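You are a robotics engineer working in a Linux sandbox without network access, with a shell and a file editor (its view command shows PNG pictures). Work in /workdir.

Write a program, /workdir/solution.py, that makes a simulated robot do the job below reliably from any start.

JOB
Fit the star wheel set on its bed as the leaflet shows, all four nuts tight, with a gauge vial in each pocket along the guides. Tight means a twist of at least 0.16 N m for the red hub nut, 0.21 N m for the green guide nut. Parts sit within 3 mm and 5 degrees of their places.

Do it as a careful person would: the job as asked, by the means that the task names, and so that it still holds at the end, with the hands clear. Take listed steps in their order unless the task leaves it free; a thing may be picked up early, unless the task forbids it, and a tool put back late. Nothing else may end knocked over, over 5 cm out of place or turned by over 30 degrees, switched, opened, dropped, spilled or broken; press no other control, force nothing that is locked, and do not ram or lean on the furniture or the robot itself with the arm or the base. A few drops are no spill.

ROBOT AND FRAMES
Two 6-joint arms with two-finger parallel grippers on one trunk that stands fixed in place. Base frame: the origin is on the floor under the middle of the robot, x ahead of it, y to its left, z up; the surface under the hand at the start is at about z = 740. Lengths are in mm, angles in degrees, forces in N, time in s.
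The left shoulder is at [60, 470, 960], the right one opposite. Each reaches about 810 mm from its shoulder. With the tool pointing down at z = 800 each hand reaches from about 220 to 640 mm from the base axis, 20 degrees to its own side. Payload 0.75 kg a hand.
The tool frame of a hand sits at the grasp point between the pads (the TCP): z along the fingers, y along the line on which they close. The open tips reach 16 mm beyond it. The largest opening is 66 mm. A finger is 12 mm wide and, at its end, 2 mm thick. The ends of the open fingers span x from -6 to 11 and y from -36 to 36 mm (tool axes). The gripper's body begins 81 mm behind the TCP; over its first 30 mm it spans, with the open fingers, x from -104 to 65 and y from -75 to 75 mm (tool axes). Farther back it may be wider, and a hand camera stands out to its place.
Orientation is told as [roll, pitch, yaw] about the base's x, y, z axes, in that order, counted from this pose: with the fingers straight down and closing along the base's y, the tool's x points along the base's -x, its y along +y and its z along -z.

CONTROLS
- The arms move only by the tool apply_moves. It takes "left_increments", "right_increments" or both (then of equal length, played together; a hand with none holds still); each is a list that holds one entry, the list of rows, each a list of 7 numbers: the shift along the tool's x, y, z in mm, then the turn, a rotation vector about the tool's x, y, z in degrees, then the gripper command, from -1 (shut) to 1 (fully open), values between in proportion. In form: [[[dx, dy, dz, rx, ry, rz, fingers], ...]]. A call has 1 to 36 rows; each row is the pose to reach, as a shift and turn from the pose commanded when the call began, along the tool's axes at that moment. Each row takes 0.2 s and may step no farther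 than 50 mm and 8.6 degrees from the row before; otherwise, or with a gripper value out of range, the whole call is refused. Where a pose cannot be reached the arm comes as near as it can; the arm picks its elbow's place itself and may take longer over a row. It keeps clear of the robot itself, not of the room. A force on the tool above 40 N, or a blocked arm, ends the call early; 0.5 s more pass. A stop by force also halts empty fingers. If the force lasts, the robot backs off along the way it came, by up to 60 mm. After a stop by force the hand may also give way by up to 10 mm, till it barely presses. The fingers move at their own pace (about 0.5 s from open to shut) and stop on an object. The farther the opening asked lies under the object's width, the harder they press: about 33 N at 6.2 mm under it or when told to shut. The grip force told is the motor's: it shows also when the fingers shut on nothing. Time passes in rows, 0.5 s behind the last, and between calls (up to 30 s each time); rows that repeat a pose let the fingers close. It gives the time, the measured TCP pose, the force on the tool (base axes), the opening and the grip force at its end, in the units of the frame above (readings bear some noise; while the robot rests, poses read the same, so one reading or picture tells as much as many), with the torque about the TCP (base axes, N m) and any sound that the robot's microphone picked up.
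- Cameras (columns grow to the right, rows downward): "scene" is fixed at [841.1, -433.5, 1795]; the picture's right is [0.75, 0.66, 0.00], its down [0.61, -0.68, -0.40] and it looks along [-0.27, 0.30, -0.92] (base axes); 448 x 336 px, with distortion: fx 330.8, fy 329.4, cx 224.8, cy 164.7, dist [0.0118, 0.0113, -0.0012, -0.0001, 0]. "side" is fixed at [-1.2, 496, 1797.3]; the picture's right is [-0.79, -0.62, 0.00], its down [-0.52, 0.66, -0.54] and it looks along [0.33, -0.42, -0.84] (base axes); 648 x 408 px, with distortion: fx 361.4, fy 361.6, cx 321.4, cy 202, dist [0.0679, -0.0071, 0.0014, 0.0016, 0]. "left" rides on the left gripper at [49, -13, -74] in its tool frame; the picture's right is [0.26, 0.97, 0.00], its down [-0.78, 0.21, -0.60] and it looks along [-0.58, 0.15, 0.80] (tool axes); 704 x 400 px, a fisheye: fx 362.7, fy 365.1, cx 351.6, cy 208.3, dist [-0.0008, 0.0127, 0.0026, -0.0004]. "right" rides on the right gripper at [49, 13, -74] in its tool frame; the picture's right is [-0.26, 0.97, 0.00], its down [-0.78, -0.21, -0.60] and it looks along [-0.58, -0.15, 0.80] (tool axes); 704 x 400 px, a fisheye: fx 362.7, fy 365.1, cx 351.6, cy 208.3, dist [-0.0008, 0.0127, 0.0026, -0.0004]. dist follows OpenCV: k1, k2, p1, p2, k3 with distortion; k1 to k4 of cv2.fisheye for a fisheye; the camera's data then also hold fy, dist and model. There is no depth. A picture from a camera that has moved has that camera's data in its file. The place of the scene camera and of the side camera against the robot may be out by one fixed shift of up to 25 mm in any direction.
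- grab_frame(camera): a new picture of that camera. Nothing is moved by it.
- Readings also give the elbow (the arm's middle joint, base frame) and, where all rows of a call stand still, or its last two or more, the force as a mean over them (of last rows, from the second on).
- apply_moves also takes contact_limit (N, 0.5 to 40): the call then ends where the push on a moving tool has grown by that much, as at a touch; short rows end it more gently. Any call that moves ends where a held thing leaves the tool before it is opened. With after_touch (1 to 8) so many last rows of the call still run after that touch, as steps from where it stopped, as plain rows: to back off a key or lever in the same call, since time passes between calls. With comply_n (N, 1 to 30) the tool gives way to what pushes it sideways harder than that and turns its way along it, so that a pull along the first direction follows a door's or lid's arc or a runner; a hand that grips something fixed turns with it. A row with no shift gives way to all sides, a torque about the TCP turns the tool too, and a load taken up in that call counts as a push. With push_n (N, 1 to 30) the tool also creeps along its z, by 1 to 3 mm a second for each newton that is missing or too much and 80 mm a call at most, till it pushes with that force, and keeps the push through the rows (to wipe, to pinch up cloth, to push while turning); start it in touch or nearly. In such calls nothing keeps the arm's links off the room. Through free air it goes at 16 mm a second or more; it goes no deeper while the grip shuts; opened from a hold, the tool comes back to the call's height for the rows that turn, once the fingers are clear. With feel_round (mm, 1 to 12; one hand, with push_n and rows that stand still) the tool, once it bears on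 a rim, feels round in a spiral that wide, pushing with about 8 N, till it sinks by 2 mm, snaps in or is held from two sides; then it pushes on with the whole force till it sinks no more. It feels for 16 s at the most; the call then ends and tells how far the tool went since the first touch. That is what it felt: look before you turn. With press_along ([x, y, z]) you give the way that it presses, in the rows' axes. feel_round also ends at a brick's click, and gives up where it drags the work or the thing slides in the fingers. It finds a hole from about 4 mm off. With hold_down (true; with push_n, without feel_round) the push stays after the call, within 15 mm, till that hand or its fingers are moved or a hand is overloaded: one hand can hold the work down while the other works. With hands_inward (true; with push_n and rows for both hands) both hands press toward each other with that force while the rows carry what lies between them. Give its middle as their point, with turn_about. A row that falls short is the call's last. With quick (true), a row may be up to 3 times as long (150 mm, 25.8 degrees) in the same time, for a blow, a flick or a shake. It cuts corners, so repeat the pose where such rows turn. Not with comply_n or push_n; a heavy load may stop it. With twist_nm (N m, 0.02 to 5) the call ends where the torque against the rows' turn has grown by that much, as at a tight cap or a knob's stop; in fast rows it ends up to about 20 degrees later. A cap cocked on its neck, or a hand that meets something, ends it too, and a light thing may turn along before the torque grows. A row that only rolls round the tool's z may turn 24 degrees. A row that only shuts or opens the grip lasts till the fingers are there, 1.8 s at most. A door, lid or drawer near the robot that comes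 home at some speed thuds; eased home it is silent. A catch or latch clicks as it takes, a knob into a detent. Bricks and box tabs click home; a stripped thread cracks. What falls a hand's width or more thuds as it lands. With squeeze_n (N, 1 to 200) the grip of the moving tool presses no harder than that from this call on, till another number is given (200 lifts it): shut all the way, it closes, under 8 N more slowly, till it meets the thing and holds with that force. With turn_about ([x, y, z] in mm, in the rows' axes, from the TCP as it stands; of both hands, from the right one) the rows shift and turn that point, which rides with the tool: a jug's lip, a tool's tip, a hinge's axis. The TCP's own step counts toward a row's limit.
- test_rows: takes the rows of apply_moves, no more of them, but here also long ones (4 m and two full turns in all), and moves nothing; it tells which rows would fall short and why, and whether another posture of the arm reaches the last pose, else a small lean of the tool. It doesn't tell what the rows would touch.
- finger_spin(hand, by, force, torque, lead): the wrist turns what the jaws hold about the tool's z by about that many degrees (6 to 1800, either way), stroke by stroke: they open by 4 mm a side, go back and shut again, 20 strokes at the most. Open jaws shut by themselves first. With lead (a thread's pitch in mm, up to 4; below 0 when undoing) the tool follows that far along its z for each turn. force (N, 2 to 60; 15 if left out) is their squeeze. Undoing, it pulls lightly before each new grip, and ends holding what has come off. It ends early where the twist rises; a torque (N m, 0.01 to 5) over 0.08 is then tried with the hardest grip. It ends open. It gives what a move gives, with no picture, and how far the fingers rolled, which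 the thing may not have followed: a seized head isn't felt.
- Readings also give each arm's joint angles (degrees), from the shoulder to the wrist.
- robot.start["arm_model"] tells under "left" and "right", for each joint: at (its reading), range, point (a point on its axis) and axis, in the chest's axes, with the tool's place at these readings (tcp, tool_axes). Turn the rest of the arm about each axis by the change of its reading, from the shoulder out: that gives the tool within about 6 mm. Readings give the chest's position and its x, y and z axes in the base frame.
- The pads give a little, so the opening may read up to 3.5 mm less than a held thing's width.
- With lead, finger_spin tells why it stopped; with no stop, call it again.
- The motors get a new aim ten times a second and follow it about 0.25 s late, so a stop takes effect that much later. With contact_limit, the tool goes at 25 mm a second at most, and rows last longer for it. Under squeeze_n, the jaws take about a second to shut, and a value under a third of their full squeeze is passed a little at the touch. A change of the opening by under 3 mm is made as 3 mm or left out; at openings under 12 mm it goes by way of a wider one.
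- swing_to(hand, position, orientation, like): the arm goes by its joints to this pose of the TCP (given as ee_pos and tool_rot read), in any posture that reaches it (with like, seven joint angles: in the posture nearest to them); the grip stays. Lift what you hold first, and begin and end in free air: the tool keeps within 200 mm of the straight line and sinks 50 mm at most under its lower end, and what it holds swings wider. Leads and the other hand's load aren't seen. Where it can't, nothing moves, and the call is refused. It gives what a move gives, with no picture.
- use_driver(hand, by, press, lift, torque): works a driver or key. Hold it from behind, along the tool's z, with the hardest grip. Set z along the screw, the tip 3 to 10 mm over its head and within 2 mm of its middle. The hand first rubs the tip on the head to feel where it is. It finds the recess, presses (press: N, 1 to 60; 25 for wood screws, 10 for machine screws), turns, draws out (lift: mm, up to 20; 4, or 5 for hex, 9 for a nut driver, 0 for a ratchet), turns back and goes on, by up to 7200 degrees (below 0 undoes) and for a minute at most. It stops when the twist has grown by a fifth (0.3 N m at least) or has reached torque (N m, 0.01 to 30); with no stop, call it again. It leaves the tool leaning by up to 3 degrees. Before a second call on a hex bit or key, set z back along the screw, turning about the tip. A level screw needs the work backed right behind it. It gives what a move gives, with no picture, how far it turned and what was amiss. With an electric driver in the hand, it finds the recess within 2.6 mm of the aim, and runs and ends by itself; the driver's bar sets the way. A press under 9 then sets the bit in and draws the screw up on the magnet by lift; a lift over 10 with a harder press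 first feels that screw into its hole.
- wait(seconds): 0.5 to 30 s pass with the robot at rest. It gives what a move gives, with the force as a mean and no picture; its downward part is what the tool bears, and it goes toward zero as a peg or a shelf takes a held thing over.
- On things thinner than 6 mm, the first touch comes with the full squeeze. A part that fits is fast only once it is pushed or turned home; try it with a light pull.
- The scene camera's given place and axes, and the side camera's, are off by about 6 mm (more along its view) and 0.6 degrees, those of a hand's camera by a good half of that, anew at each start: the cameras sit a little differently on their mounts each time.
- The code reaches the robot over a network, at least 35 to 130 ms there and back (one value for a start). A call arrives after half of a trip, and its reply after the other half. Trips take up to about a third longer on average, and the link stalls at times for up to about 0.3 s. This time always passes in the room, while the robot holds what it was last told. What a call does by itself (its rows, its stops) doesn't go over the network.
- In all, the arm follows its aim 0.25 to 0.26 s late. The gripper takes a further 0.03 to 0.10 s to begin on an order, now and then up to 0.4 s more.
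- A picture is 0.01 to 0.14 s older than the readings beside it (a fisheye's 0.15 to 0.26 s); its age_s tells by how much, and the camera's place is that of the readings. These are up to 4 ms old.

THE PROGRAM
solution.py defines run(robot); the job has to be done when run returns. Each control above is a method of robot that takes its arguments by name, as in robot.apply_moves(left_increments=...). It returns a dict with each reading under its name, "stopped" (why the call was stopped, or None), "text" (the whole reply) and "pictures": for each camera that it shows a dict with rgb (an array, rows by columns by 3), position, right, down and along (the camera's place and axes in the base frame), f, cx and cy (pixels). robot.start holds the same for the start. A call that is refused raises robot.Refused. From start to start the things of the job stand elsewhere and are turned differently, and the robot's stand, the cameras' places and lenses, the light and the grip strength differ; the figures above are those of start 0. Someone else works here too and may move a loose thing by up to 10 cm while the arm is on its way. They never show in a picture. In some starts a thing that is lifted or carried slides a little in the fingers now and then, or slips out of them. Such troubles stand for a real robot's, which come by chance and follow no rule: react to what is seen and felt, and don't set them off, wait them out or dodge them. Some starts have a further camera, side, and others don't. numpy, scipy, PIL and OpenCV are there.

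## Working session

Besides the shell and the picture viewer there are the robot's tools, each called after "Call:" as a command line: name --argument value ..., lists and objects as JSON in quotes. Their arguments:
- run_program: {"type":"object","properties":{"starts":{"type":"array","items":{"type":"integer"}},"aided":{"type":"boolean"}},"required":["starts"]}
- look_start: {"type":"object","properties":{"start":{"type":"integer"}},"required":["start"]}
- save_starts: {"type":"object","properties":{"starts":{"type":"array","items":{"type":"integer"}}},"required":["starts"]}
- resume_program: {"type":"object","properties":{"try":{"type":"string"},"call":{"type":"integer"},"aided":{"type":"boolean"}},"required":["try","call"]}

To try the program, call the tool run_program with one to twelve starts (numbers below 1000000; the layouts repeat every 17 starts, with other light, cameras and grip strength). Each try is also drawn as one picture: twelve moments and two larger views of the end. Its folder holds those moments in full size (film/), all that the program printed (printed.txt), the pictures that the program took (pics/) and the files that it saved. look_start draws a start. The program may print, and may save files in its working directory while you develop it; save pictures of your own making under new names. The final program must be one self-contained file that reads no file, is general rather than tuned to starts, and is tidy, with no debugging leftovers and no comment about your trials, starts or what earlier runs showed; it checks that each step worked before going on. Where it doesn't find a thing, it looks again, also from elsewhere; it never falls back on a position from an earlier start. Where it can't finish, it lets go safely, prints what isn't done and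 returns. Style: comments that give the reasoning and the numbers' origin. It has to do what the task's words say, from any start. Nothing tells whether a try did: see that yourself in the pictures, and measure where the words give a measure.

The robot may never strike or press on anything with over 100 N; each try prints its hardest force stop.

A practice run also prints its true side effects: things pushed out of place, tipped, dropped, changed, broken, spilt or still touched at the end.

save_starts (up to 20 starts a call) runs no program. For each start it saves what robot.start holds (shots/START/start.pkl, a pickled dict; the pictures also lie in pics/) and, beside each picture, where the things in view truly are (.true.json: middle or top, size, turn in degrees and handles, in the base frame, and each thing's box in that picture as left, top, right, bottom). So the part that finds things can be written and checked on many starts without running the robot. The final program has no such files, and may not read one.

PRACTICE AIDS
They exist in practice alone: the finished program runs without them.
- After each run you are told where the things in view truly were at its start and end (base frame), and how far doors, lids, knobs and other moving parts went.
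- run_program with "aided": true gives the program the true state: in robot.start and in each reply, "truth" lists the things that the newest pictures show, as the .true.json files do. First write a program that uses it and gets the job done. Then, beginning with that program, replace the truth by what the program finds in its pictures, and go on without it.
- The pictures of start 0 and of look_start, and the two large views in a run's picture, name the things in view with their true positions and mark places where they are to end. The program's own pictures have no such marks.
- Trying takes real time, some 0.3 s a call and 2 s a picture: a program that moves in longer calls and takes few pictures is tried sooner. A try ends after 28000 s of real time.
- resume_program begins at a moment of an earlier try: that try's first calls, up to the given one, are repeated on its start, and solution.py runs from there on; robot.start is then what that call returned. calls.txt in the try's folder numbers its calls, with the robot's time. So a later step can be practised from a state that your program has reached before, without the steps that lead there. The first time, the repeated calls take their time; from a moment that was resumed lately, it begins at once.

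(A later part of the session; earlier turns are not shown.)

```bash
cd /workdir && ls && wc -l src/* dev/*.py && cat src/94_tightening.py
```

```text
dev
old
pics
runs
shots
solution.py
src
start0
tools
view
    16 src/00_head.py
   101 src/10_geometry.py
   109 src/20_shapes.py
   193 src/30_vision.py
    85 src/40_parts.py
    66 src/45_kinematics.py
    88 src/50_belief.py
   248 src/60_arm.py
   150 src/70_world.py
    81 src/75_room.py
   206 src/80_plans.py
    18 src/85_seats.py
   175 src/90_handling.py
   213 src/91_survey.py
   119 src/92_threading.py
   198 src/94_tightening.py
   167 src/98_job.py
    38 dev/base0.py
    40 dev/base1.py
     5 dev/ck.py
    18 dev/e1.py
    16 dev/e2.py
    26 dev/e3.py
    37 dev/e4.py
    31 dev/e5.py
     7 dev/f0.py
    40 dev/f1.py
    24 dev/f2.py
    10 dev/f3.py
    58 dev/h.py
    31 dev/kin.py
    46 dev/lib.py
    19 dev/m1.py
    20 dev/m2.py
    20 dev/m3.py
    15 dev/m4.py
    17 dev/m5.py
    27 dev/m6.py
    39 dev/n1.py
     1 dev/p.py
   114 dev/spy.py
    45 dev/t.py
    17 dev/t1.py
    73 dev/t2.py
    14 dev/t3.py
    26 dev/t4.py
    23 dev/t5.py
    21 dev/t6.py
    17 dev/t7.py
    33 dev/t8.py
    14 dev/t9.py
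    14 dev/u1.py
    12 dev/u2.py
     4 dev/u3.py
    31 dev/u4.py
    12 dev/u5.py
    10 dev/u6.py
    14 dev/u7.py
    25 dev/x0.py
    18 dev/x1.py
    21 dev/x2.py
    18 dev/x3.py
    14 dev/x4.py
    14 dev/x5.py
    15 dev/x6.py
    15 dev/x7.py
    15 dev/x8.py
    11 dev/x9.py
    40 dev/y1.py
     3 dev/y2.py
    45 dev/y3.py
    34 dev/y4.py
    20 dev/y5.py
    22 dev/y6.py
    12 dev/y7.py
    43 dev/z1.py
  3697 total


class Tightening:
    """Runs a nut down by drawing a finger back along its side, then grips it and swivels the hand.

    No wrist gets over the bed to spin a nut; at the middle post the fingertips just reach its axis.
    A stance is how far beyond that axis the fingertips go, and the hand's lean there.
    """

    GAP = 5.0  # between the nut and each finger as they pass it
    HEIGHT = 19.5  # of the fingertips on the nut, whose lobes stand from 10 to 23 mm
    RUN = 7.5  # a nut goes down by six turns of 1.25 mm
    WAIST = 2700.0  # N mm for each degree that the waist is held back, by the force readings
    TIPS = np.array([FINGER[-1, 1], 0, FINGER[-1, 0]])  # between the leaning fingers' foremost corners

    def __init__(self, handling, nut, seat):
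        self.handling, self.world, self.nut = handling, handling.world, nut
        self.radius, self.bottom = nut.kind.radius, seat.place[2, 3] - self.RUN
        self.back = -self.radius - 3.5
        self.arm = self.world.nearest_arm(nut.pose()[:3, 3])
        self.azimuth = self.arm.azimuth_to(nut.pose()[:3, 3])
        self.stance = None

    def height(self):
        """How far the nut has yet to go down."""
        return self.nut.local[2, 3] - self.bottom

    def tool(self, out, up=0.0, aside=0.0, stance=None):
        """The pose with the fingertips so far beyond the nut's axis.

        Drawn back, the hand stands steeper, which lifts its camera over the next post.
        """
        far, lean = stance or self.stance
        spot = self.nut.pose()[:3, 3] + about(2, self.azimuth) @ (out, aside, self.HEIGHT + up)
        return tool_for(self.TIPS, spot, self.azimuth, np.interp(out, (self.back, far), (lean - 7, lean)))

    def offset(self):
        """Of the fingertips from where they belong on the nut's axis: ahead, to the left and up."""
        tool = self.arm.tool.pose()
        return about(2, -azimuth_of(tool)) @ (moved(tool, self.TIPS) - self.nut.pose()[:3, 3] - self.HEIGHT * Z)

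    def take_stance(self, opening, price, asides):
        """Chooses the stance by price(reach, readings) and by the room, and goes behind the nut."""
        arm, down = self.arm, -max(self.height(), 0)
        clutter, cloud = self.world.clutter(self.nut), hand_cloud(arm, opening)
        stances = [(far, lean) for far in range(-11, 13) for lean in range(36, 68)]
        costs = [price(stance[0], arm.reading_for(np.array([self.tool(out, down, 0, stance) for out in (stance[0], self.back)])))
                 for stance in stances]
        self.stance, least = None, np.inf
        for cost, stance in sorted(zip(costs, stances)):
            if cost < least:
                spots = [(stance[0], 0), (stance[0], 6)] + [(self.back, aside) for aside in asides]
                cost += clutter.crowding(cloud, [self.tool(out, down, aside, stance) for out, aside in spots])
                if cost < least:
                    self.stance, least = stance, cost
        if not self.stance:
            raise Trouble(f"no hand gets at the {self.nut.kind.name}")
        if length(self.offset()) > 80:
            self.handling.clear_for(arm)
            self.handling.travel(arm, self.lookout())
        arm.set_grip(opening)

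    def lookout(self):
        """From lower down, the lobes don't show how the nut is turned."""
        return self.tool(self.back - 22, 42)

    def look(self, tool):
        """Looks at the nut from this pose, and gives its yaw."""
        for _ in range(3):
            self.arm.glide(tool, step=8)
            view = self.arm.look()
            for thing in self.world.stack():
                if thing is not self.nut:
                    self.world.observe(self.arm, view, thing)
            if self.world.observe_turned(self.arm, view, self.nut, 0.45):
                return yaw_of(self.nut.local)
            self.nut.doubt((0.2, 0.2, 1, 0.2, 0.2, 0))
            tool = shifted(tool, 6 * Z)
        self.nut.seat = None
        raise Trouble(f"the {self.nut.kind.name} is not seen on its stud")

    def rub(self, force, dip=0.0):
        """Three strokes; each turns the nut by one of its six faces.

        The waist is soft: aimed beyond the nut, it presses the right finger on with a steady force.
        """
        arm, lever = self.arm, length((self.nut.pose() - self.arm.shoulder)[:2, 3])
        bias = np.eye(6)[0] * (force * lever / self.WAIST + math.degrees(self.GAP / lever))
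        out = arm.path(self.tool(self.stance[0], dip / 2), step=7)
        pull = arm.path(self.tool(self.back, -dip / 2), step=5, start=out[-1])
        arm.follow([*out, *spaced([out[-1], out[-1] + bias, out[-1] + bias], 0.3 if dip else 1.5),
                    *(pull + bias), *spaced([pull[-1] + bias, pull[-1] + bias, pull[-1]], 1.5)] * 3)

    def run_down(self):
        def price(far, reads):
            # The shoulder may stick 1.5 degrees short of its end.
            return 0.3 * strain(reads + 1.5 * np.eye(6)[1]).sum() - 0.8 * far if reads[:, 4].min() > 8 else np.inf

        self.take_stance(2 * (self.radius + self.GAP), price, (0, 18, 35))
        self.look(self.lookout())
        self.look(self.tool(self.back))
        heights, force = [np.inf, np.inf, self.height()], 3.0
        while len(heights) < 45:
            # Until its thread has caught, a nut is easily flicked off: it is stroked softly and downward.
            self.rub(force, dip=3.0 * (force < 8))
            self.nut.doubt((0, 0, 0.7, 0, 0, 0))
            self.look(self.tool(self.back))
            heights.append(self.height())
            # Six strokes should have been good for 1.25 mm.
            if force < 8:
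                force = min(force + 1.7, 8)
            elif heights[-3] - heights[-1] < 0.45:
                if heights[-1] < 1.3:
                    return
                force = min(force + 1.5, 12.5)
        raise Trouble(f"the {self.nut.kind.name} does not run down")

    def swivel(self, start, by):
        """Readings that swivel the hand about the nut's axis, as far as there is room.

        The shoulder stays, since it moves in jerks; the forearm rolls, up to 66 degrees.
        """
        arm, path = self.arm, [start]
        clutter, (points, margins) = self.world.clutter(self.nut), hand_cloud(arm, arm.opening)
        tool = arm.tool_at(start)
        centre = np.r_[self.nut.pose()[:2, 3], moved(tool, self.TIPS)[2]]
        pivot = moved(inverse(tool), centre) * (1, 0, 1)
        for angle in np.linspace(0, by, 1 + round(2 * abs(by)))[1:]:
            goal = tool_for(pivot, moved(tool, pivot), azimuth_of(tool) + angle, 180 - tilt_of(arm.tool_at(path[-1])))
            read = arm.solve(goal, path[-1], pivot, sideways=0.1, upward=0.2, lean=30, swivel=0.5, shoulder=0.002)
            before, after = ((clutter.distance(moved(arm.tool_at(each), points)) / margins).min() for each in (path[-1], read))
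            if abs(read[3]) > 66 or after < min(before, 1.2):
                break
            path.append(np.r_[read[0], start[1], read[2:]])
        return spaced([start, *path[3:-1:3], path[-1]], (3, 2, 3, 9, 7, 9))

    def embrace(self):
        """Puts the open fingers on both sides of the nut, turned as far back as is of use."""
        arm = self.arm
        # The pads lie flat on the nut when they point 30 degrees off a lobe.  They hold best
        # when they are up to 15 degrees past that, where the nut cannot lag without parting them.
        # But the hand has to turn by some degrees before the pads' give is taken up.
        straight = arm.reading_for(self.tool(self.stance[0]))
        end = azimuth_of(arm.tool_at(self.swivel(straight, -26)[-1])) - self.azimuth
        turn_back = np.clip(wrap(yaw_of(self.nut.pose()) - 40 - self.azimuth, 60) + 4, end + 16, 20)
        goal = arm.tool_at(self.swivel(straight, turn_back)[-1])
        arm.glide(self.tool(self.back), step=8)
        arm.glide(goal, step=5)
        for _ in range(4):
            if abs(self.offset()[2]) < 1.5:
                break
            arm.follow([arm.solve(goal, arm.read, self.TIPS, sideways=1, upward=0.1, lean=0.3, swivel=0.5, shoulder=0.002)], fine=True)

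    def twist(self):
        """Gives the angle by which the hand has turned with a sound grip; it is open again after."""
        arm, opening, turned = self.arm, self.arm.grip, 0.0
        self.embrace()
        ahead, _, up = self.offset()
        # Fingertips more than 3 mm short of the axis are squeezed off the nut.
        if ahead > -3 and abs(up) < 3:
            # With friction of 0.5 this gives 0.4 N m at the least; a deep grip needs no more.
            arm.set_grip(0, squeeze_n=200 if ahead < 4 else 320 / self.radius)
            start = azimuth_of(arm.tool.pose())
            if arm.opening > self.nut.kind.width - 1.2:
                arm.follow(self.swivel(arm.read, -26))
            if arm.opening > self.nut.kind.width - 1.2:
                turned = start - azimuth_of(arm.tool.pose())
            arm.set_grip(opening)
        arm.glide(self.tool(self.back), step=6)
        return turned

    def tighten(self):
        """Twists until the nut no longer follows the hand.

        Over its last 25 degrees a nut takes up to 0.3 N m, and then it stands fast.
        """
        def price(far, reads):
            # The wrist's bend gives the swivel its range.
            return (0.1 * strain(reads).sum() - 0.3 * min(reads[0, 4], 28) - 0.15 * min(far, 8) - 1.2 * min(far, 1)
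                    if reads[:, 4].min() > 8 and far <= 9 else np.inf)

        self.take_stance(2 * self.radius + 5, price, (0,))
        yaw, twists = self.look(self.lookout()), []
        for _ in range(14):
            turned = self.twist()
            self.nut.local = self.nut.local @ upright(0, 0, 0, -turned / 2)
            before, yaw = yaw, self.look(self.lookout())
            twists.append((turned > 3, turned, wrap(before - yaw - turned / 2, 60) + turned / 2))
            # Over the last few twists taken together; a sighting may be off by 2 degrees.
            if any(count >= 2 and by_hand > 17 and by_nut < 3.5 for count, by_hand, by_nut in np.cumsum(twists[::-1], 0)):
                return True
        return False

    def run(self):
        self.run_down()
        if not self.tighten():
            raise Trouble(f"the {self.nut.kind.name} does not get tight")
        self.handling.rise(self.arm)
```

```bash
cd /workdir && cat src/92_threading.py && cat src/98_job.py
```

```text
SEATED = np.array([0.4, 0.4, 0.4, 0.3, 0.3, 2.0])  # the holes have half a millimetre of play


class Threading:
    """Lowers a held part on to its seat, and lets go of it.

    The holes have a millimetre of play and the arm is no better than that, so the part is
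    pressed down lightly and rubbed about until it sinks.
    """

    # From, to (in mm outward from the shoulder) and half the width of each search.
    SEARCHES = ((-1.8, 3, 1.8), (-3.5, 4, 2.2), (-5, 5, 3), (-5, 5, 3))

    def __init__(self, handling, route, seat):
        self.handling, self.seat, self.part = handling, seat, route.part
        self.arm, _, self.way = route.goal.best(route.hold)
        self.release = self.way[2, 3]
        self.holes = POSTS if seat.kind.name == "guide" else [0 * Z]
        self.taken = self.hold = self.part.local  # how the part sat in the fingers at first, and as steered by
        self.witnesses = []

    def place(self):
        return self.handling.world.bed.pose() @ self.seat.place

    def goal(self, height, out=0.0, aside=0.0, twist=0.0):
        """The tool's pose for the part at this height over its seat, and this much beside it."""
        place = self.place() @ upright(0, 0, height - self.release, twist) @ self.way
        return shifted(place @ inverse(self.hold), about(2, self.arm.azimuth_to(place[:3, 3])) @ (out, aside, 0))

    def height(self, hold=None):
        """Of the part's highest hole over its seat."""
        part = self.part.pose() if hold is None else self.arm.tool.pose() @ hold
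        return moved(inverse(self.place()) @ part, self.holes)[:, 2].max()

    def look(self, give):
        """A push bends the arm and shifts the part in the fingers by about give mm."""
        self.arm.tool.doubt(give * np.array([1, 0.5, 0.5, 0.1, 0.2, 0.1]))
        seen = self.handling.see_held(self.arm, give, self.handling.world.stack(), self.witnesses)
        if seen is False or tilt_of(inverse(self.taken) @ self.part.local) > 20:
            raise Trouble(f"{self.seat.name} has shifted in the fingers")
        # A guide that bears on a post's top tips; steering it level would only tip it further.
        if len(self.holes) == 1 or not -5.5 < self.height() - self.seat.entry < 2:
            self.hold = self.part.local

    def weave(self, height, out, width):
        """Rubs the part to both sides and 0.8 mm outward, the arm aiming at this height.

        The wrist gives way outward under the push, and the shoulder moves smoothly only while
        it keeps its direction: so the search runs that way.  A guide's holes want a twist too.
        """
        path = [self.arm.read]
        for k in range(1, 7):
            at = out + 0.8 * k / 6
            twist = 0.6 * width * heading(170 * at)[1] if len(self.holes) > 1 else 0
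            path.append(self.arm.solve(self.goal(height, at, width * heading(60 * k)[1], twist), path[-1]))
            path[-1][1] = max(path[-1][1], path[-2][1])
        self.arm.follow(path[1:], fine=True)

    def has_sunk(self, out):
        """Lying on a stud's top, a part reads up to 3 mm too low, or more if it tips in the fingers."""
        entry = self.seat.entry
        if self.height(self.hold) > entry - 3.5:
            return False
        self.look(0.7)
        if entry - 5.5 < self.height() < entry - 2:
            self.arm.glide(self.goal(entry - 9, min(out, 0)), step=2, fine=True)
            self.look(0.7)
        return self.height() <= entry - 5.5

    def enter(self):
        arm, entry = self.arm, self.seat.entry
        for first, last, width in self.SEARCHES:
            arm.glide(self.goal(entry + 10, first))
            self.look(0.3)
            # 5 mm too low, the arm presses with about 6 N.
            arm.glide(self.goal(entry + 2, first), self.goal(entry - 5, first), step=2, fine=True)
            for out in np.arange(first, last, 0.8):
                if self.has_sunk(out):
                    return
                self.weave(entry - 5, out, width)
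            if self.has_sunk(last):
                return
            arm.glide(shifted(arm.tool.pose(), 14 * Z), step=4)
            self.look(0.7)
        raise Trouble(f"{self.seat.name} does not go on")

    def lower(self):
        """Now the stud guides the part.  Friction would wedge it if it bore outward on the stud."""
        for _ in range(7):
            start = self.height()
            if start < self.release + 3:
                return
            aim = max(self.release - 1.5, start - 18)
            self.arm.glide(self.goal(aim, -0.7), step=3, fine=True)
            self.look(0.4)
            if self.height() > aim + 4.5:
                for out in (-2.4, -1.6, -0.8, 0):
                    self.weave(self.height() - 5, out, 1.5)
                self.look(0.7)

    def run(self):
        handling, arm, part = self.handling, self.arm, self.part
        handling.go_over(arm, self.goal(self.release), self.place() @ self.way)
        self.look(1.0)
        # Leaning far, a hand's camera sees a small part edge on, and can't tell how far out it is.
        if part.kind.name in ("spacer", "green nut") and tilt_of(self.goal(0)) < 135:
            tools = [between(self.goal(self.release), arm.tool.pose(), share) for share in np.linspace(0, 1, 5)]
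            self.witnesses = [other for other in handling.world.arms if other is not arm and not other.held
                              and handling.watch(other, moved(self.place(), self.seat.entry * Z), arm, tools)]
        self.enter()
        self.lower()
        if self.height() > self.seat.entry - 2:
            raise Trouble(f"{self.seat.name} has come off again")
        yaw = yaw_of(inverse(self.place()) @ part.pose())
        if part.kind.name in ("guide", "wheel"):
            yaw -= wrap(yaw, part.kind.period)
        handling.let_go(arm, handling.world.bed, self.place() @ upright(0, 0, 0, yaw), SEATED)


# ---------------------------------------------------------------------------------------------
# The job.
# ---------------------------------------------------------------------------------------------

class Job:
    TRIES = 9  # for each seat

    def __init__(self, robot):
        self.world = World(robot)
        self.handling = Handling(self.world)
        self.survey = Survey(self.handling)
        self.left = seats()

    def get_bearings(self):
        world = self.world
        for arm in world.arms:
            world.find_fingers(arm, View(world.robot.start["pictures"][arm.side]))
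        for _ in range(3):
            with reported():
                self.survey.find_bed()
                self.survey.search()
                world.mark_area()
                return True
        return False

    def plan(self, seat, whim):
        """The best route of any part for a seat.  One that sticks above the seat has to come off first."""
        parts = [part for part in self.world.things if part.kind is seat.kind and not part.seat]
        routes = [Route(self.world, part, seat, whim) for part in [part for part in parts if part.parent] or parts]
        routes = [route for route in routes if route.target]
        if not routes:
            raise Trouble(f"no hand gets a {seat.kind.name} there" if parts else f"no {seat.kind.name} is found")
        return min(routes, key=lambda route: route.cost)

    def fetch(self, seat, whim):
        """Gets a part into a hand that can take it straight to a seat, and gives that route."""
        world = self.world
        for _ in range(6):
            route = self.plan(seat, whim)
            if route.origin:
                if route.part in world.loose():
                    self.survey.check_on(route.origin.best(route.hold)[0], route.part)
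                    route = self.plan(seat, whim)
                self.handling.take(route)
                route = self.plan(seat, whim)
            if route.target is route.goal and not route.part.is_upset():
                return route
            self.handling.relay(route)
        raise Trouble(f"no hand gets a {seat.kind.name} there")

    def inspect(self, part, seat, heights):
        """Looks for a part at these heights over a seat, from up to three sides; gives its height or None."""
        world, place = self.world, self.world.bed.pose() @ seat.place
        arm = min(world.arms, key=lambda arm: length((arm.tool.pose() - place)[:3, 3]))
        yaws = (0, 20, -20) if part.kind.period == 60 else (0,)
        part.stir((0, 0, 1.5, 0, 0, 8 * (len(yaws) > 1)))
        for swivel in (0, 25, -25):
            self.handling.face(arm, place[:3, 3], 130, swivel=swivel)
            view = arm.look()
            for thing in world.stack():
                if thing is not part:
                    world.observe(arm, view, thing)
            if world.observe(arm, view, part, 0.5, [upright(0, 0, height, yaw) for height in heights for yaw in yaws]):
                return part.local[2, 3] - seat.place[2, 3]
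        return None

    def check_seat(self, part, seat):
        """Sees whether a part that was left over a seat is on it, sticks above it, or has fallen off."""
        def set_on_seat():
            self.world.enter(part, bed, bed.pose() @ seat.place @ upright(0, 0, 0, yaw_of(part.local)), SEATED)

        bed = self.world.bed
        height = self.inspect(part, seat, (0, 4))
        if height is None or height > 2:
            set_on_seat()
            height = self.inspect(part, seat, np.arange(-8 * ("nut" in part.kind.name), seat.entry, 4))
        if height is None:
            self.world.lose(part)
            raise Trouble(f"{seat.name} is not seen on its seat")
        if height > (4.5 if "nut" in part.kind.name else 2.5):
            raise Trouble(f"{seat.name} sticks {height:.0f} mm above its seat")
        if height > -2.5:  # only a nut that is partly run down lies lower
            set_on_seat()
        part.seat = seat

    def free_hands(self, seat):
        """After a trouble: lifts the hands clear, and puts back what one of them holds."""
        world = self.world
        for arm in world.arms:
            arm.rest()
            part, place = arm.held, world.bed.pose() @ seat.place
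            if part and arm.holds():
                with reported():
                    self.handling.rise(arm)
            if part and (not arm.holds() or part.pose()[2, 3] < CLEAR - 25):
                # It has slipped out or is wedged.  Over its seat it may well slide down by itself.
                if length((part.pose() - place)[:2, 3]) < 10:
                    self.handling.let_go(arm, world.bed, place, SEATED)
                else:
                    self.handling.let_go(arm, None, part.pose(), RESTING)
                    world.lose(part)
            elif part and part.source is not None:
                self.handling.set_down(arm, lambda: part.source)
            elif not part:
                if arm.grip == 0:
                    arm.set_grip(min(arm.opening + GAPE, OPEN))
                self.handling.rise(arm)

    def fill(self, seat, whim):
        world = self.world
        for part in list(world.things):
            if part.parent is world.bed and not part.seat:
                with reported():
                    self.check_seat(part, seat)
        part = next((part for part in world.things if part.seat is seat), None)
        if not part:
            self.survey.search(again=all(part.seat or part.kind is not seat.kind for part in world.things))
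            route = self.fetch(seat, whim)
            part = route.part
            Threading(self.handling, route, seat).run()
            self.check_seat(part, seat)
        if "nut" in part.kind.name:
            Tightening(self.handling, part, seat).run()

    def complete(self, seat):
        for tries in range(self.TRIES):
            with reported():
                if tries:
                    self.free_hands(seat)
                self.fill(seat, whim=max(0, tries - 1))
                return True
        return False

    def review(self):
        """Looks the whole set over from both sides; gives the seats whose parts are not seen on them."""
        world = self.world
        # The other parts are shut in by now, and largely hidden.
        unseen = {part for part in world.stack() if part.kind.name in ("vial", "red nut", "green nut")}
        for swivel in (0, 30, -30):
            for arm in world.arms:
                if unseen:
                    self.handling.face(arm, moved(world.bed.pose(), 30 * X + 30 * Z), 150, 30, swivel)
                    view = arm.look()
                    unseen -= {thing for thing in world.stack() if world.observe(arm, view, thing, 0.4)}
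        return [part.seat for part in world.things if part in unseen]

    def run(self):
        if self.get_bearings():
            while self.left and self.complete(self.left[0]):
                self.left.pop(0)
        if not self.left:
            with reported():
                for seat in self.review():
                    print(f"{seat.name} was fitted, but is not seen at the last look")
        else:
            print("not done:", ", ".join(seat.name for seat in self.left))
            with reported():
                self.free_hands(self.left[0])
        for arm in self.world.arms:
            with reported():
                self.handling.park(arm)


def run(robot):
    Job(robot).run()
```

```bash
cd /workdir && cat src/00_head.py src/60_arm.py src/45_kinematics.py
```

```text
"""Fits the star wheel set on its bed."""
import math
from collections import namedtuple
from contextlib import contextmanager
from functools import cached_property
from itertools import product

import cv2
import numpy as np
from scipy.linalg import eigh
from scipy.ndimage import maximum_filter1d
from scipy.optimize import lsq_linear
from scipy.spatial import KDTree
from scipy.spatial.transform import Rotation




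# ---------------------------------------------------------------------------------------------
# Moving an arm.  Goals are joint readings, so that each joint's friction can be allowed for.
# ---------------------------------------------------------------------------------------------

OPEN = 66.0


class Trouble(Exception):
    """A step has not come off."""


@contextmanager
def reported():
    """A trouble ends the block and is printed."""
    try:
        yield
    except Trouble as trouble:
        print(trouble)


def lags(read):
    """Command less reading at which each joint comes to rest after turning down, and after turning up.

    Measured on the arms: a part for bare friction, and one for each 100 mm of the weight's lever.
    """
    points, axes, tool = links(read)
    levers = (np.cross((points[3] + tool[:3, 3]) / 2 - points, -Z) * axes).sum(1) / 100
    return (np.array([[-0.16, -0.23, -0.5, -0.15, -0.25, -0.2], [0.16, 0.43, 0.17, 0.15, 0.3, 0.2]])
            - levers * np.array([[0, 0.48, 0.11, 1.1, 0.4, 0], [0, 0.13, 0, 1.1, 0.3, 0]]))


def spaced(corners, most):
    """The readings from the first corner on through the others, in steps of at most these angles."""
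    path = []
    for first, last in zip(corners, corners[1:]):
        path += list(np.linspace(first, last, 2 + int(np.abs((last - first) / most).max()))[1:])
    return path


class Arm:
    SHORT = np.array([0.06, 0.25, 0.28, 0.1, 0.17, 0.15])  # this far short of its lag, no joint stirs
    SLACK = np.array([0.01, 0.06, 0.04, 0.1, 0.05, 0.1])  # smaller turns aren't tried
    # What the offsets don't explain; it changes over about 20 degrees of joint travel.
    WANDER = np.array([0.6, 0.6, 0.6, 0.2, 0.2, 0.2])

    def __init__(self, robot, belief, side):
        self.robot, self.side = robot, side
        self.sign = 1 if side == "left" else -1
        self.signs = np.array([-1, 1, 1, -1, 1, -1]) if side == "left" else np.ones(6)
        self.shoulder = pose((60, 470 * self.sign, 960))
        self.base = Frame(belief, None, self.shoulder, (4, 4, 2, 0.4, 0.4, 0.2))
        self.joints = Joints(belief, self.base, (1.1, 0.5, 0.6, 3.2, 2, 3.5))
        self.tool = Frame(belief, self.joints, pose(), self.WANDER)
        self.take(robot.start)
        mount = inverse(self.shoulder @ links(self.read)[2]) @ View(robot.start["pictures"][side]).told
        self.camera = Frame(belief, self.tool, mount, (3.5, 3.5, 5, 0.35, 0.35, 0.35))
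        self.command, self.grip = self.read, OPEN
        self.in_step = False  # whether self.command is what the robot counts rows from
        self.held = None

    @property
    def read(self):
        return self.joints.read

    def take(self, reply):
        """Notes a reply's readings."""
        reading = {key[len(self.side) + 1:]: value for key, value in reply.items() if key.startswith(self.side + "_")}
        self.opening, self.force, self.torque = reading["width"], np.array(reading["wrist_force"]), np.array(reading["torque"])
        # The angles are told to a tenth of a degree, a millimetre at the hand; the pose is finer.
        angles = np.delete(reading["joint angles"], 2) * self.signs
        tool = links(angles)[2]
        told = inverse(self.shoulder) @ pose(reading["ee_pos"], Rotation.from_euler("xyz", reading["tool_rot"], degrees=True).as_matrix() @ TOOL_DOWN)
        angles = angles + np.linalg.lstsq(np.vstack([rates(angles, tool[:3, 3]), np.eye(6)]), np.r_[gap(told, tool), np.zeros(6)], rcond=None)[0]
        kept = math.exp(-np.abs(angles - self.read).max() / 20)
        self.tool.local = nudge(kept * gap(self.tool.local, pose()))
        self.tool.doubt(self.WANDER * math.sqrt(1 - kept ** 2), kept)
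        self.joints.read = angles

    def tool_at(self, read):
        return self.joints.pose(read) @ self.tool.local

    def azimuth_to(self, point):
        return bearing(point - self.shoulder[:3, 3])

    def reading_for(self, tools, roll=0.0):
        """The joint readings at which the tool truly has these poses; not numbers where it can't."""
        angles = angles_for(inverse(self.base.pose()) @ tools @ inverse(self.tool.local), roll)
        widest = np.abs(tools[..., 1, :3] @ HAND_CORNERS.T + tools[..., 1, 3:]).max(-1, keepdims=True)
        return np.where(widest < WALLS - 15, angles - self.joints.offsets, np.nan)

    def solve(self, goal, seed, point=(0, 0, 0), sideways=0.2, upward=1.0, lean=1.0, swivel=1.0, shoulder=20.0):
        """The readings near seed that bring the tool nearest to a pose.

        The numbers tell which misses count alike: a point of the tool lying sideways or upward of
        its goal, the tool's lean, its other turns, and the shoulder's turn from the seed.
        """
        weights = np.kron(np.eye(2), about(2, -azimuth_of(goal))) / np.array([[sideways, sideways, upward, swivel, lean, swivel]]).T
        stay = 1 / np.array([20, shoulder, 20, 20, 20, 20])
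        base = self.base.pose()
        goal, read = goal @ pose(point), seed.copy()
        for _ in range(12):
            now = self.tool_at(read) @ pose(point)
            slopes = np.kron(np.eye(2), base[:3, :3]) @ rates(read + self.joints.offsets, moved(inverse(base), now[:3, 3]))
            limits = np.clip(LOWEST - read, -10, -1e-6), np.clip(FARTHEST - read, 0, 10)
            step = lsq_linear(np.vstack([weights @ slopes, np.diag(stay)]),
                              np.r_[weights @ gap(goal, now), (seed - read) * stay], limits, method="bvls").x
            read = read + step
            if np.abs(step).max() < 0.01:
                break
        return read

    def path(self, *goals, step=12.0, start=None):
        """Readings along straight lines through these poses, or as near to them as the arm gets."""
        path = [self.read if start is None else start]
        for first, last in zip((self.tool_at(path[0]), *goals), goals):
            way = gap(last, first)
            count = 1 + int(max(length(way[:3]) / step, length(way[3:]) / 5))
            for k in range(count):
                path.append(self.solve(between(first, last, (k + 1) / count), path[-1]))
        # Stretched out, a short step takes long turns, and the joints would not keep pace.
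        return spaced(path, (3, 2, 4, 10, 6, 10))

    def commands(self, path, fine=False):
        """The commands that take the joints along a path of readings."""
        at, command, commands = self.read, self.command, []
        for goal in path:
            down, up = lags(goal)
            moving, rising = np.abs(goal - at) > self.SLACK, goal > at
            verge = np.where(rising, up - self.SHORT, down + self.SHORT)
            lag = np.where(rising, up, down)
            if fine:  # not to overshoot; but a joint that has stuck at some lag needs that again
                stuck = np.clip(self.command - self.read, down - 0.5, up + 0.5)
                lag = np.where(rising, np.maximum(verge, stuck), np.minimum(verge, stuck))
            # A shoulder or elbow that turns back would start late, and the hand would dip.
            late = moving & (np.sign(goal - at) * (at + verge - command) > 0.4)
            if late[1:3].any() and np.abs(goal - at)[1:3].max() > 0.5:
                commands.append(np.where(late, at + verge, command))
            command = np.where(moving, goal + lag, command)
            at = np.where(moving, goal, at)
            commands.append(command)
        return list(np.clip(commands, LOWEST + 0.05, HIGHEST - 0.05))

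    def _call(self, control, **arguments):
        self.in_step = False
        try:
            reply = control(**arguments)
        except self.robot.Refused as refusal:
            raise Trouble(f"the {self.side} arm cannot go there: {refusal}") from refusal
        self.take(reply)
        self.in_step = not reply["stopped"] and "out of reach" not in reply["text"]
        if reply["stopped"]:
            raise Trouble(f"the {self.side} arm was stopped: {reply['stopped']}")

    def _swing(self, command):
        tool = self.shoulder @ links(command)[2]
        rot = Rotation.from_matrix(tool[:3, :3] @ TOOL_DOWN).as_euler("xyz", degrees=True)
        self.command = command
        self._call(self.robot.swing_to, hand=self.side, position=tool[:3, 3].tolist(), orientation=rot.tolist(),
                   like=np.insert(command * self.signs, 2, 0).tolist())

    def swing(self, goal):
        """Goes to these readings by the joints."""
        self._swing(self.commands([goal])[-1])

    def carry(self, goal):
        """Goes to these readings by the joints, in short rows: a swing may not flip a laden wrist."""
        for _ in range(4):
            corners = [self.read, goal]
            if goal[4] * self.read[4] < 0:
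                # Through the straight wrist, the robot keeps to the path only if the bend alone changes.
                middle = (self.read + goal) / 2
                corners[1:1] = [np.r_[middle[:4], side * 12 * np.sign(goal[4]), middle[5]] for side in (-1, 1)]
            self.follow(spaced(corners, (2.5, 3, 4, 12, 8.2, 12)))
            if np.abs(self.read - goal).max() < 25 and length(gap(links(goal)[2], links(self.read)[2])[:3]) < 15:
                return
            self.in_step = False
        raise Trouble(f"the {self.side} arm keeps taking another posture")

    def at_ease(self):
        """The command at which no joint is near to stirring."""
        return np.clip(self.read + lags(self.read).mean(0), LOWEST + 0.05, HIGHEST - 0.05)

    def resume(self):
        """After a stop the robot counts rows from a pose of its own; this gives it a known one."""
        if not self.in_step:
            self._swing(self.at_ease())

    def play(self, commands, **limits):
        """Runs through joint commands, one row each unless that would be too long a step."""
        queue = list(commands)
        while queue:
            back, rows, row = inverse(links(self.command)[2]), [], np.zeros(6)
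            while queue and len(rows) < 36:
                command = queue[0]
                # A row may step 50 mm and 8.6 degrees.
                for count in range(1, 100):
                    partway = self.command + (command - self.command) / count
                    step = gap(back @ links(partway)[2], pose()) - row
                    if length(step[:3]) < 40 and length(step[3:]) < 8.4 and np.abs(partway - self.command).max() < 18:
                        break
                if count == 1:
                    queue.pop(0)
                self.command, row = partway, row + step
                rows.append([*row.tolist(), float(np.clip(2 * self.grip / OPEN - 1, -1, 1))])
            self._call(self.robot.apply_moves, **{self.side + "_increments": [rows]}, **limits)
            if queue:
                self.resume()

    def follow(self, path, fine=False):
        self.resume()
        self.play(self.commands(path, fine))

    def glide(self, *goals, step=12.0, fine=False):
        """Goes along straight lines through these poses."""
        path = self.path(*goals, step=step)
        self.follow(path, fine)
        # A push is aimed up to 18 mm beyond what it meets.
        if length((self.tool_at(path[-1]) - self.tool.pose())[:3, 3]) > 30:
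            raise Trouble(f"the {self.side} arm has fallen short")

    def trim(self, goal, point, within=0.4, tries=5):
        """Brings a point of the tool over its goal, sparing the shoulder, which moves in jerks."""
        for _ in range(tries):
            miss = moved(goal, point) - moved(self.tool.pose(), point)
            if length(miss[:2]) < within and abs(miss[2]) < 1.5:
                return
            self.follow([self.solve(goal, self.read, point, sideways=0.1, lean=0.7, swivel=0.3, shoulder=0.15)], fine=True)

    def set_grip(self, opening, **limits):
        self.resume()
        self.grip = opening
        self.play([self.command] * 2, **limits)

    def holds(self):
        """Whether the shut fingers still have their part between them."""
        return self.opening > self.held.kind.width / 2

    def rest(self, seconds=0.5):
        self.take(self.robot.wait(seconds=seconds))

    def look(self):
        """A picture, taken once the arm has settled, since it is older than the readings."""
        self.rest()
        view = View(self.robot.grab_frame(camera=self.side)["pictures"][self.side])
        view.blind = finger_mask(view, inverse(self.camera.local), self.opening)
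        return view


# ---------------------------------------------------------------------------------------------
# An arm's links, from robot.start["arm_model"].  Its six angles are those of the waist, the
# shoulder, the elbow, the forearm's roll, the wrist's bend and the wrist's roll.
# ---------------------------------------------------------------------------------------------

UPPER_ARM = np.array([59.55, 0.0, 300.0])
FOREARM, HAND = 300.0, 199.74
LOWEST, HIGHEST = np.array([-175, -104, 2, -175, -105, -175.0]), np.array([175, 70, 178, 175, 126, 175.0])
FARTHEST = HIGHEST + (0, 0.35, 0, 0, 0, 0)  # as read: stretched out, the arm sags beyond the command


def links(angles):
    """The joints' points and axes, and the tool's pose, all from the shoulder."""
    waist = about(2, angles[0])
    elbow = waist @ about(1, angles[1]) @ UPPER_ARM
    forearm = waist @ about(1, angles[1] + angles[2] - 90)
    wrist = elbow + FOREARM * forearm[:, 0]
    rolled = forearm @ about(0, angles[3])
    hand = rolled @ about(1, angles[4]) @ about(0, angles[5])
    return (np.array([0 * Z, 0 * Z, elbow, wrist, wrist, wrist]),
            np.array([Z, waist[:, 1], waist[:, 1], forearm[:, 0], rolled[:, 1], hand[:, 0]]),
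            pose(wrist + HAND * hand[:, 0], hand @ about(1, 90)))


def rates(angles, point):
    """How a point on the tool shifts and turns for a degree of each joint (6 x 6)."""
    points, axes, _ = links(angles)
    return np.c_[np.radians(np.cross(axes, point - points)), axes].T


def angles_for(tools, roll=0.0):
    """The angles that put the tool at each pose, elbow up; not numbers where it is too far.

    Of the wrist's two ways there, it is the one whose forearm is rolled nearer to roll.
    """
    wrist = tools[..., :3, 3] - HAND * tools[..., :3, 2]
    span, upper = np.linalg.norm(wrist, axis=-1), length(UPPER_ARM)
    span = np.where((span > 150) & (span < upper + FOREARM), span, np.nan)
    crank = math.atan2(UPPER_ARM[0], UPPER_ARM[2])
    lift = np.arccos((span ** 2 + upper ** 2 - FOREARM ** 2) / (2 * upper * span)) + np.arcsin(wrist[..., 2] / span)
    bend = np.arccos((span ** 2 - upper ** 2 - FOREARM ** 2) / (2 * upper * FOREARM))
    waist, dip = np.arctan2(wrist[..., 1], wrist[..., 0]), bend - lift
    ahead = np.stack([np.cos(waist) * np.cos(dip), np.sin(waist) * np.cos(dip), -np.sin(dip)], -1)
    aside = np.stack([-np.sin(waist), np.cos(waist), 0 * waist], -1)
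    rest = np.stack([ahead, aside, np.cross(ahead, aside)], -2) @ tools[..., :3, :3] @ about(1, -90)
    side = np.where(rest[..., 1, 0] * np.sin(np.radians(roll)) >= rest[..., 2, 0] * np.cos(np.radians(roll)), 1, -1)
    return np.degrees(np.stack([waist, np.pi / 2 - crank - lift, bend + crank,
                                np.arctan2(side * rest[..., 1, 0], -side * rest[..., 2, 0]),
                                side * np.arccos(np.clip(rest[..., 0, 0], -1, 1)),
                                np.arctan2(side * rest[..., 0, 1], side * rest[..., 0, 2])], -1))


def tool_axes(azimuth, lean):
    """The fingers point along azimuth, lean away from straight down, and close level."""
    return about(2, azimuth) @ about(1, -lean) @ TOOL_DOWN


def azimuth_of(tool):
    return wrap(bearing(tool[:3, 1]) - 90)


def tool_for(point, target, azimuth, lean):
    """The pose that puts a point of the tool on a target."""
    return pose(target, tool_axes(azimuth, lean)) @ pose(np.negative(point))
```

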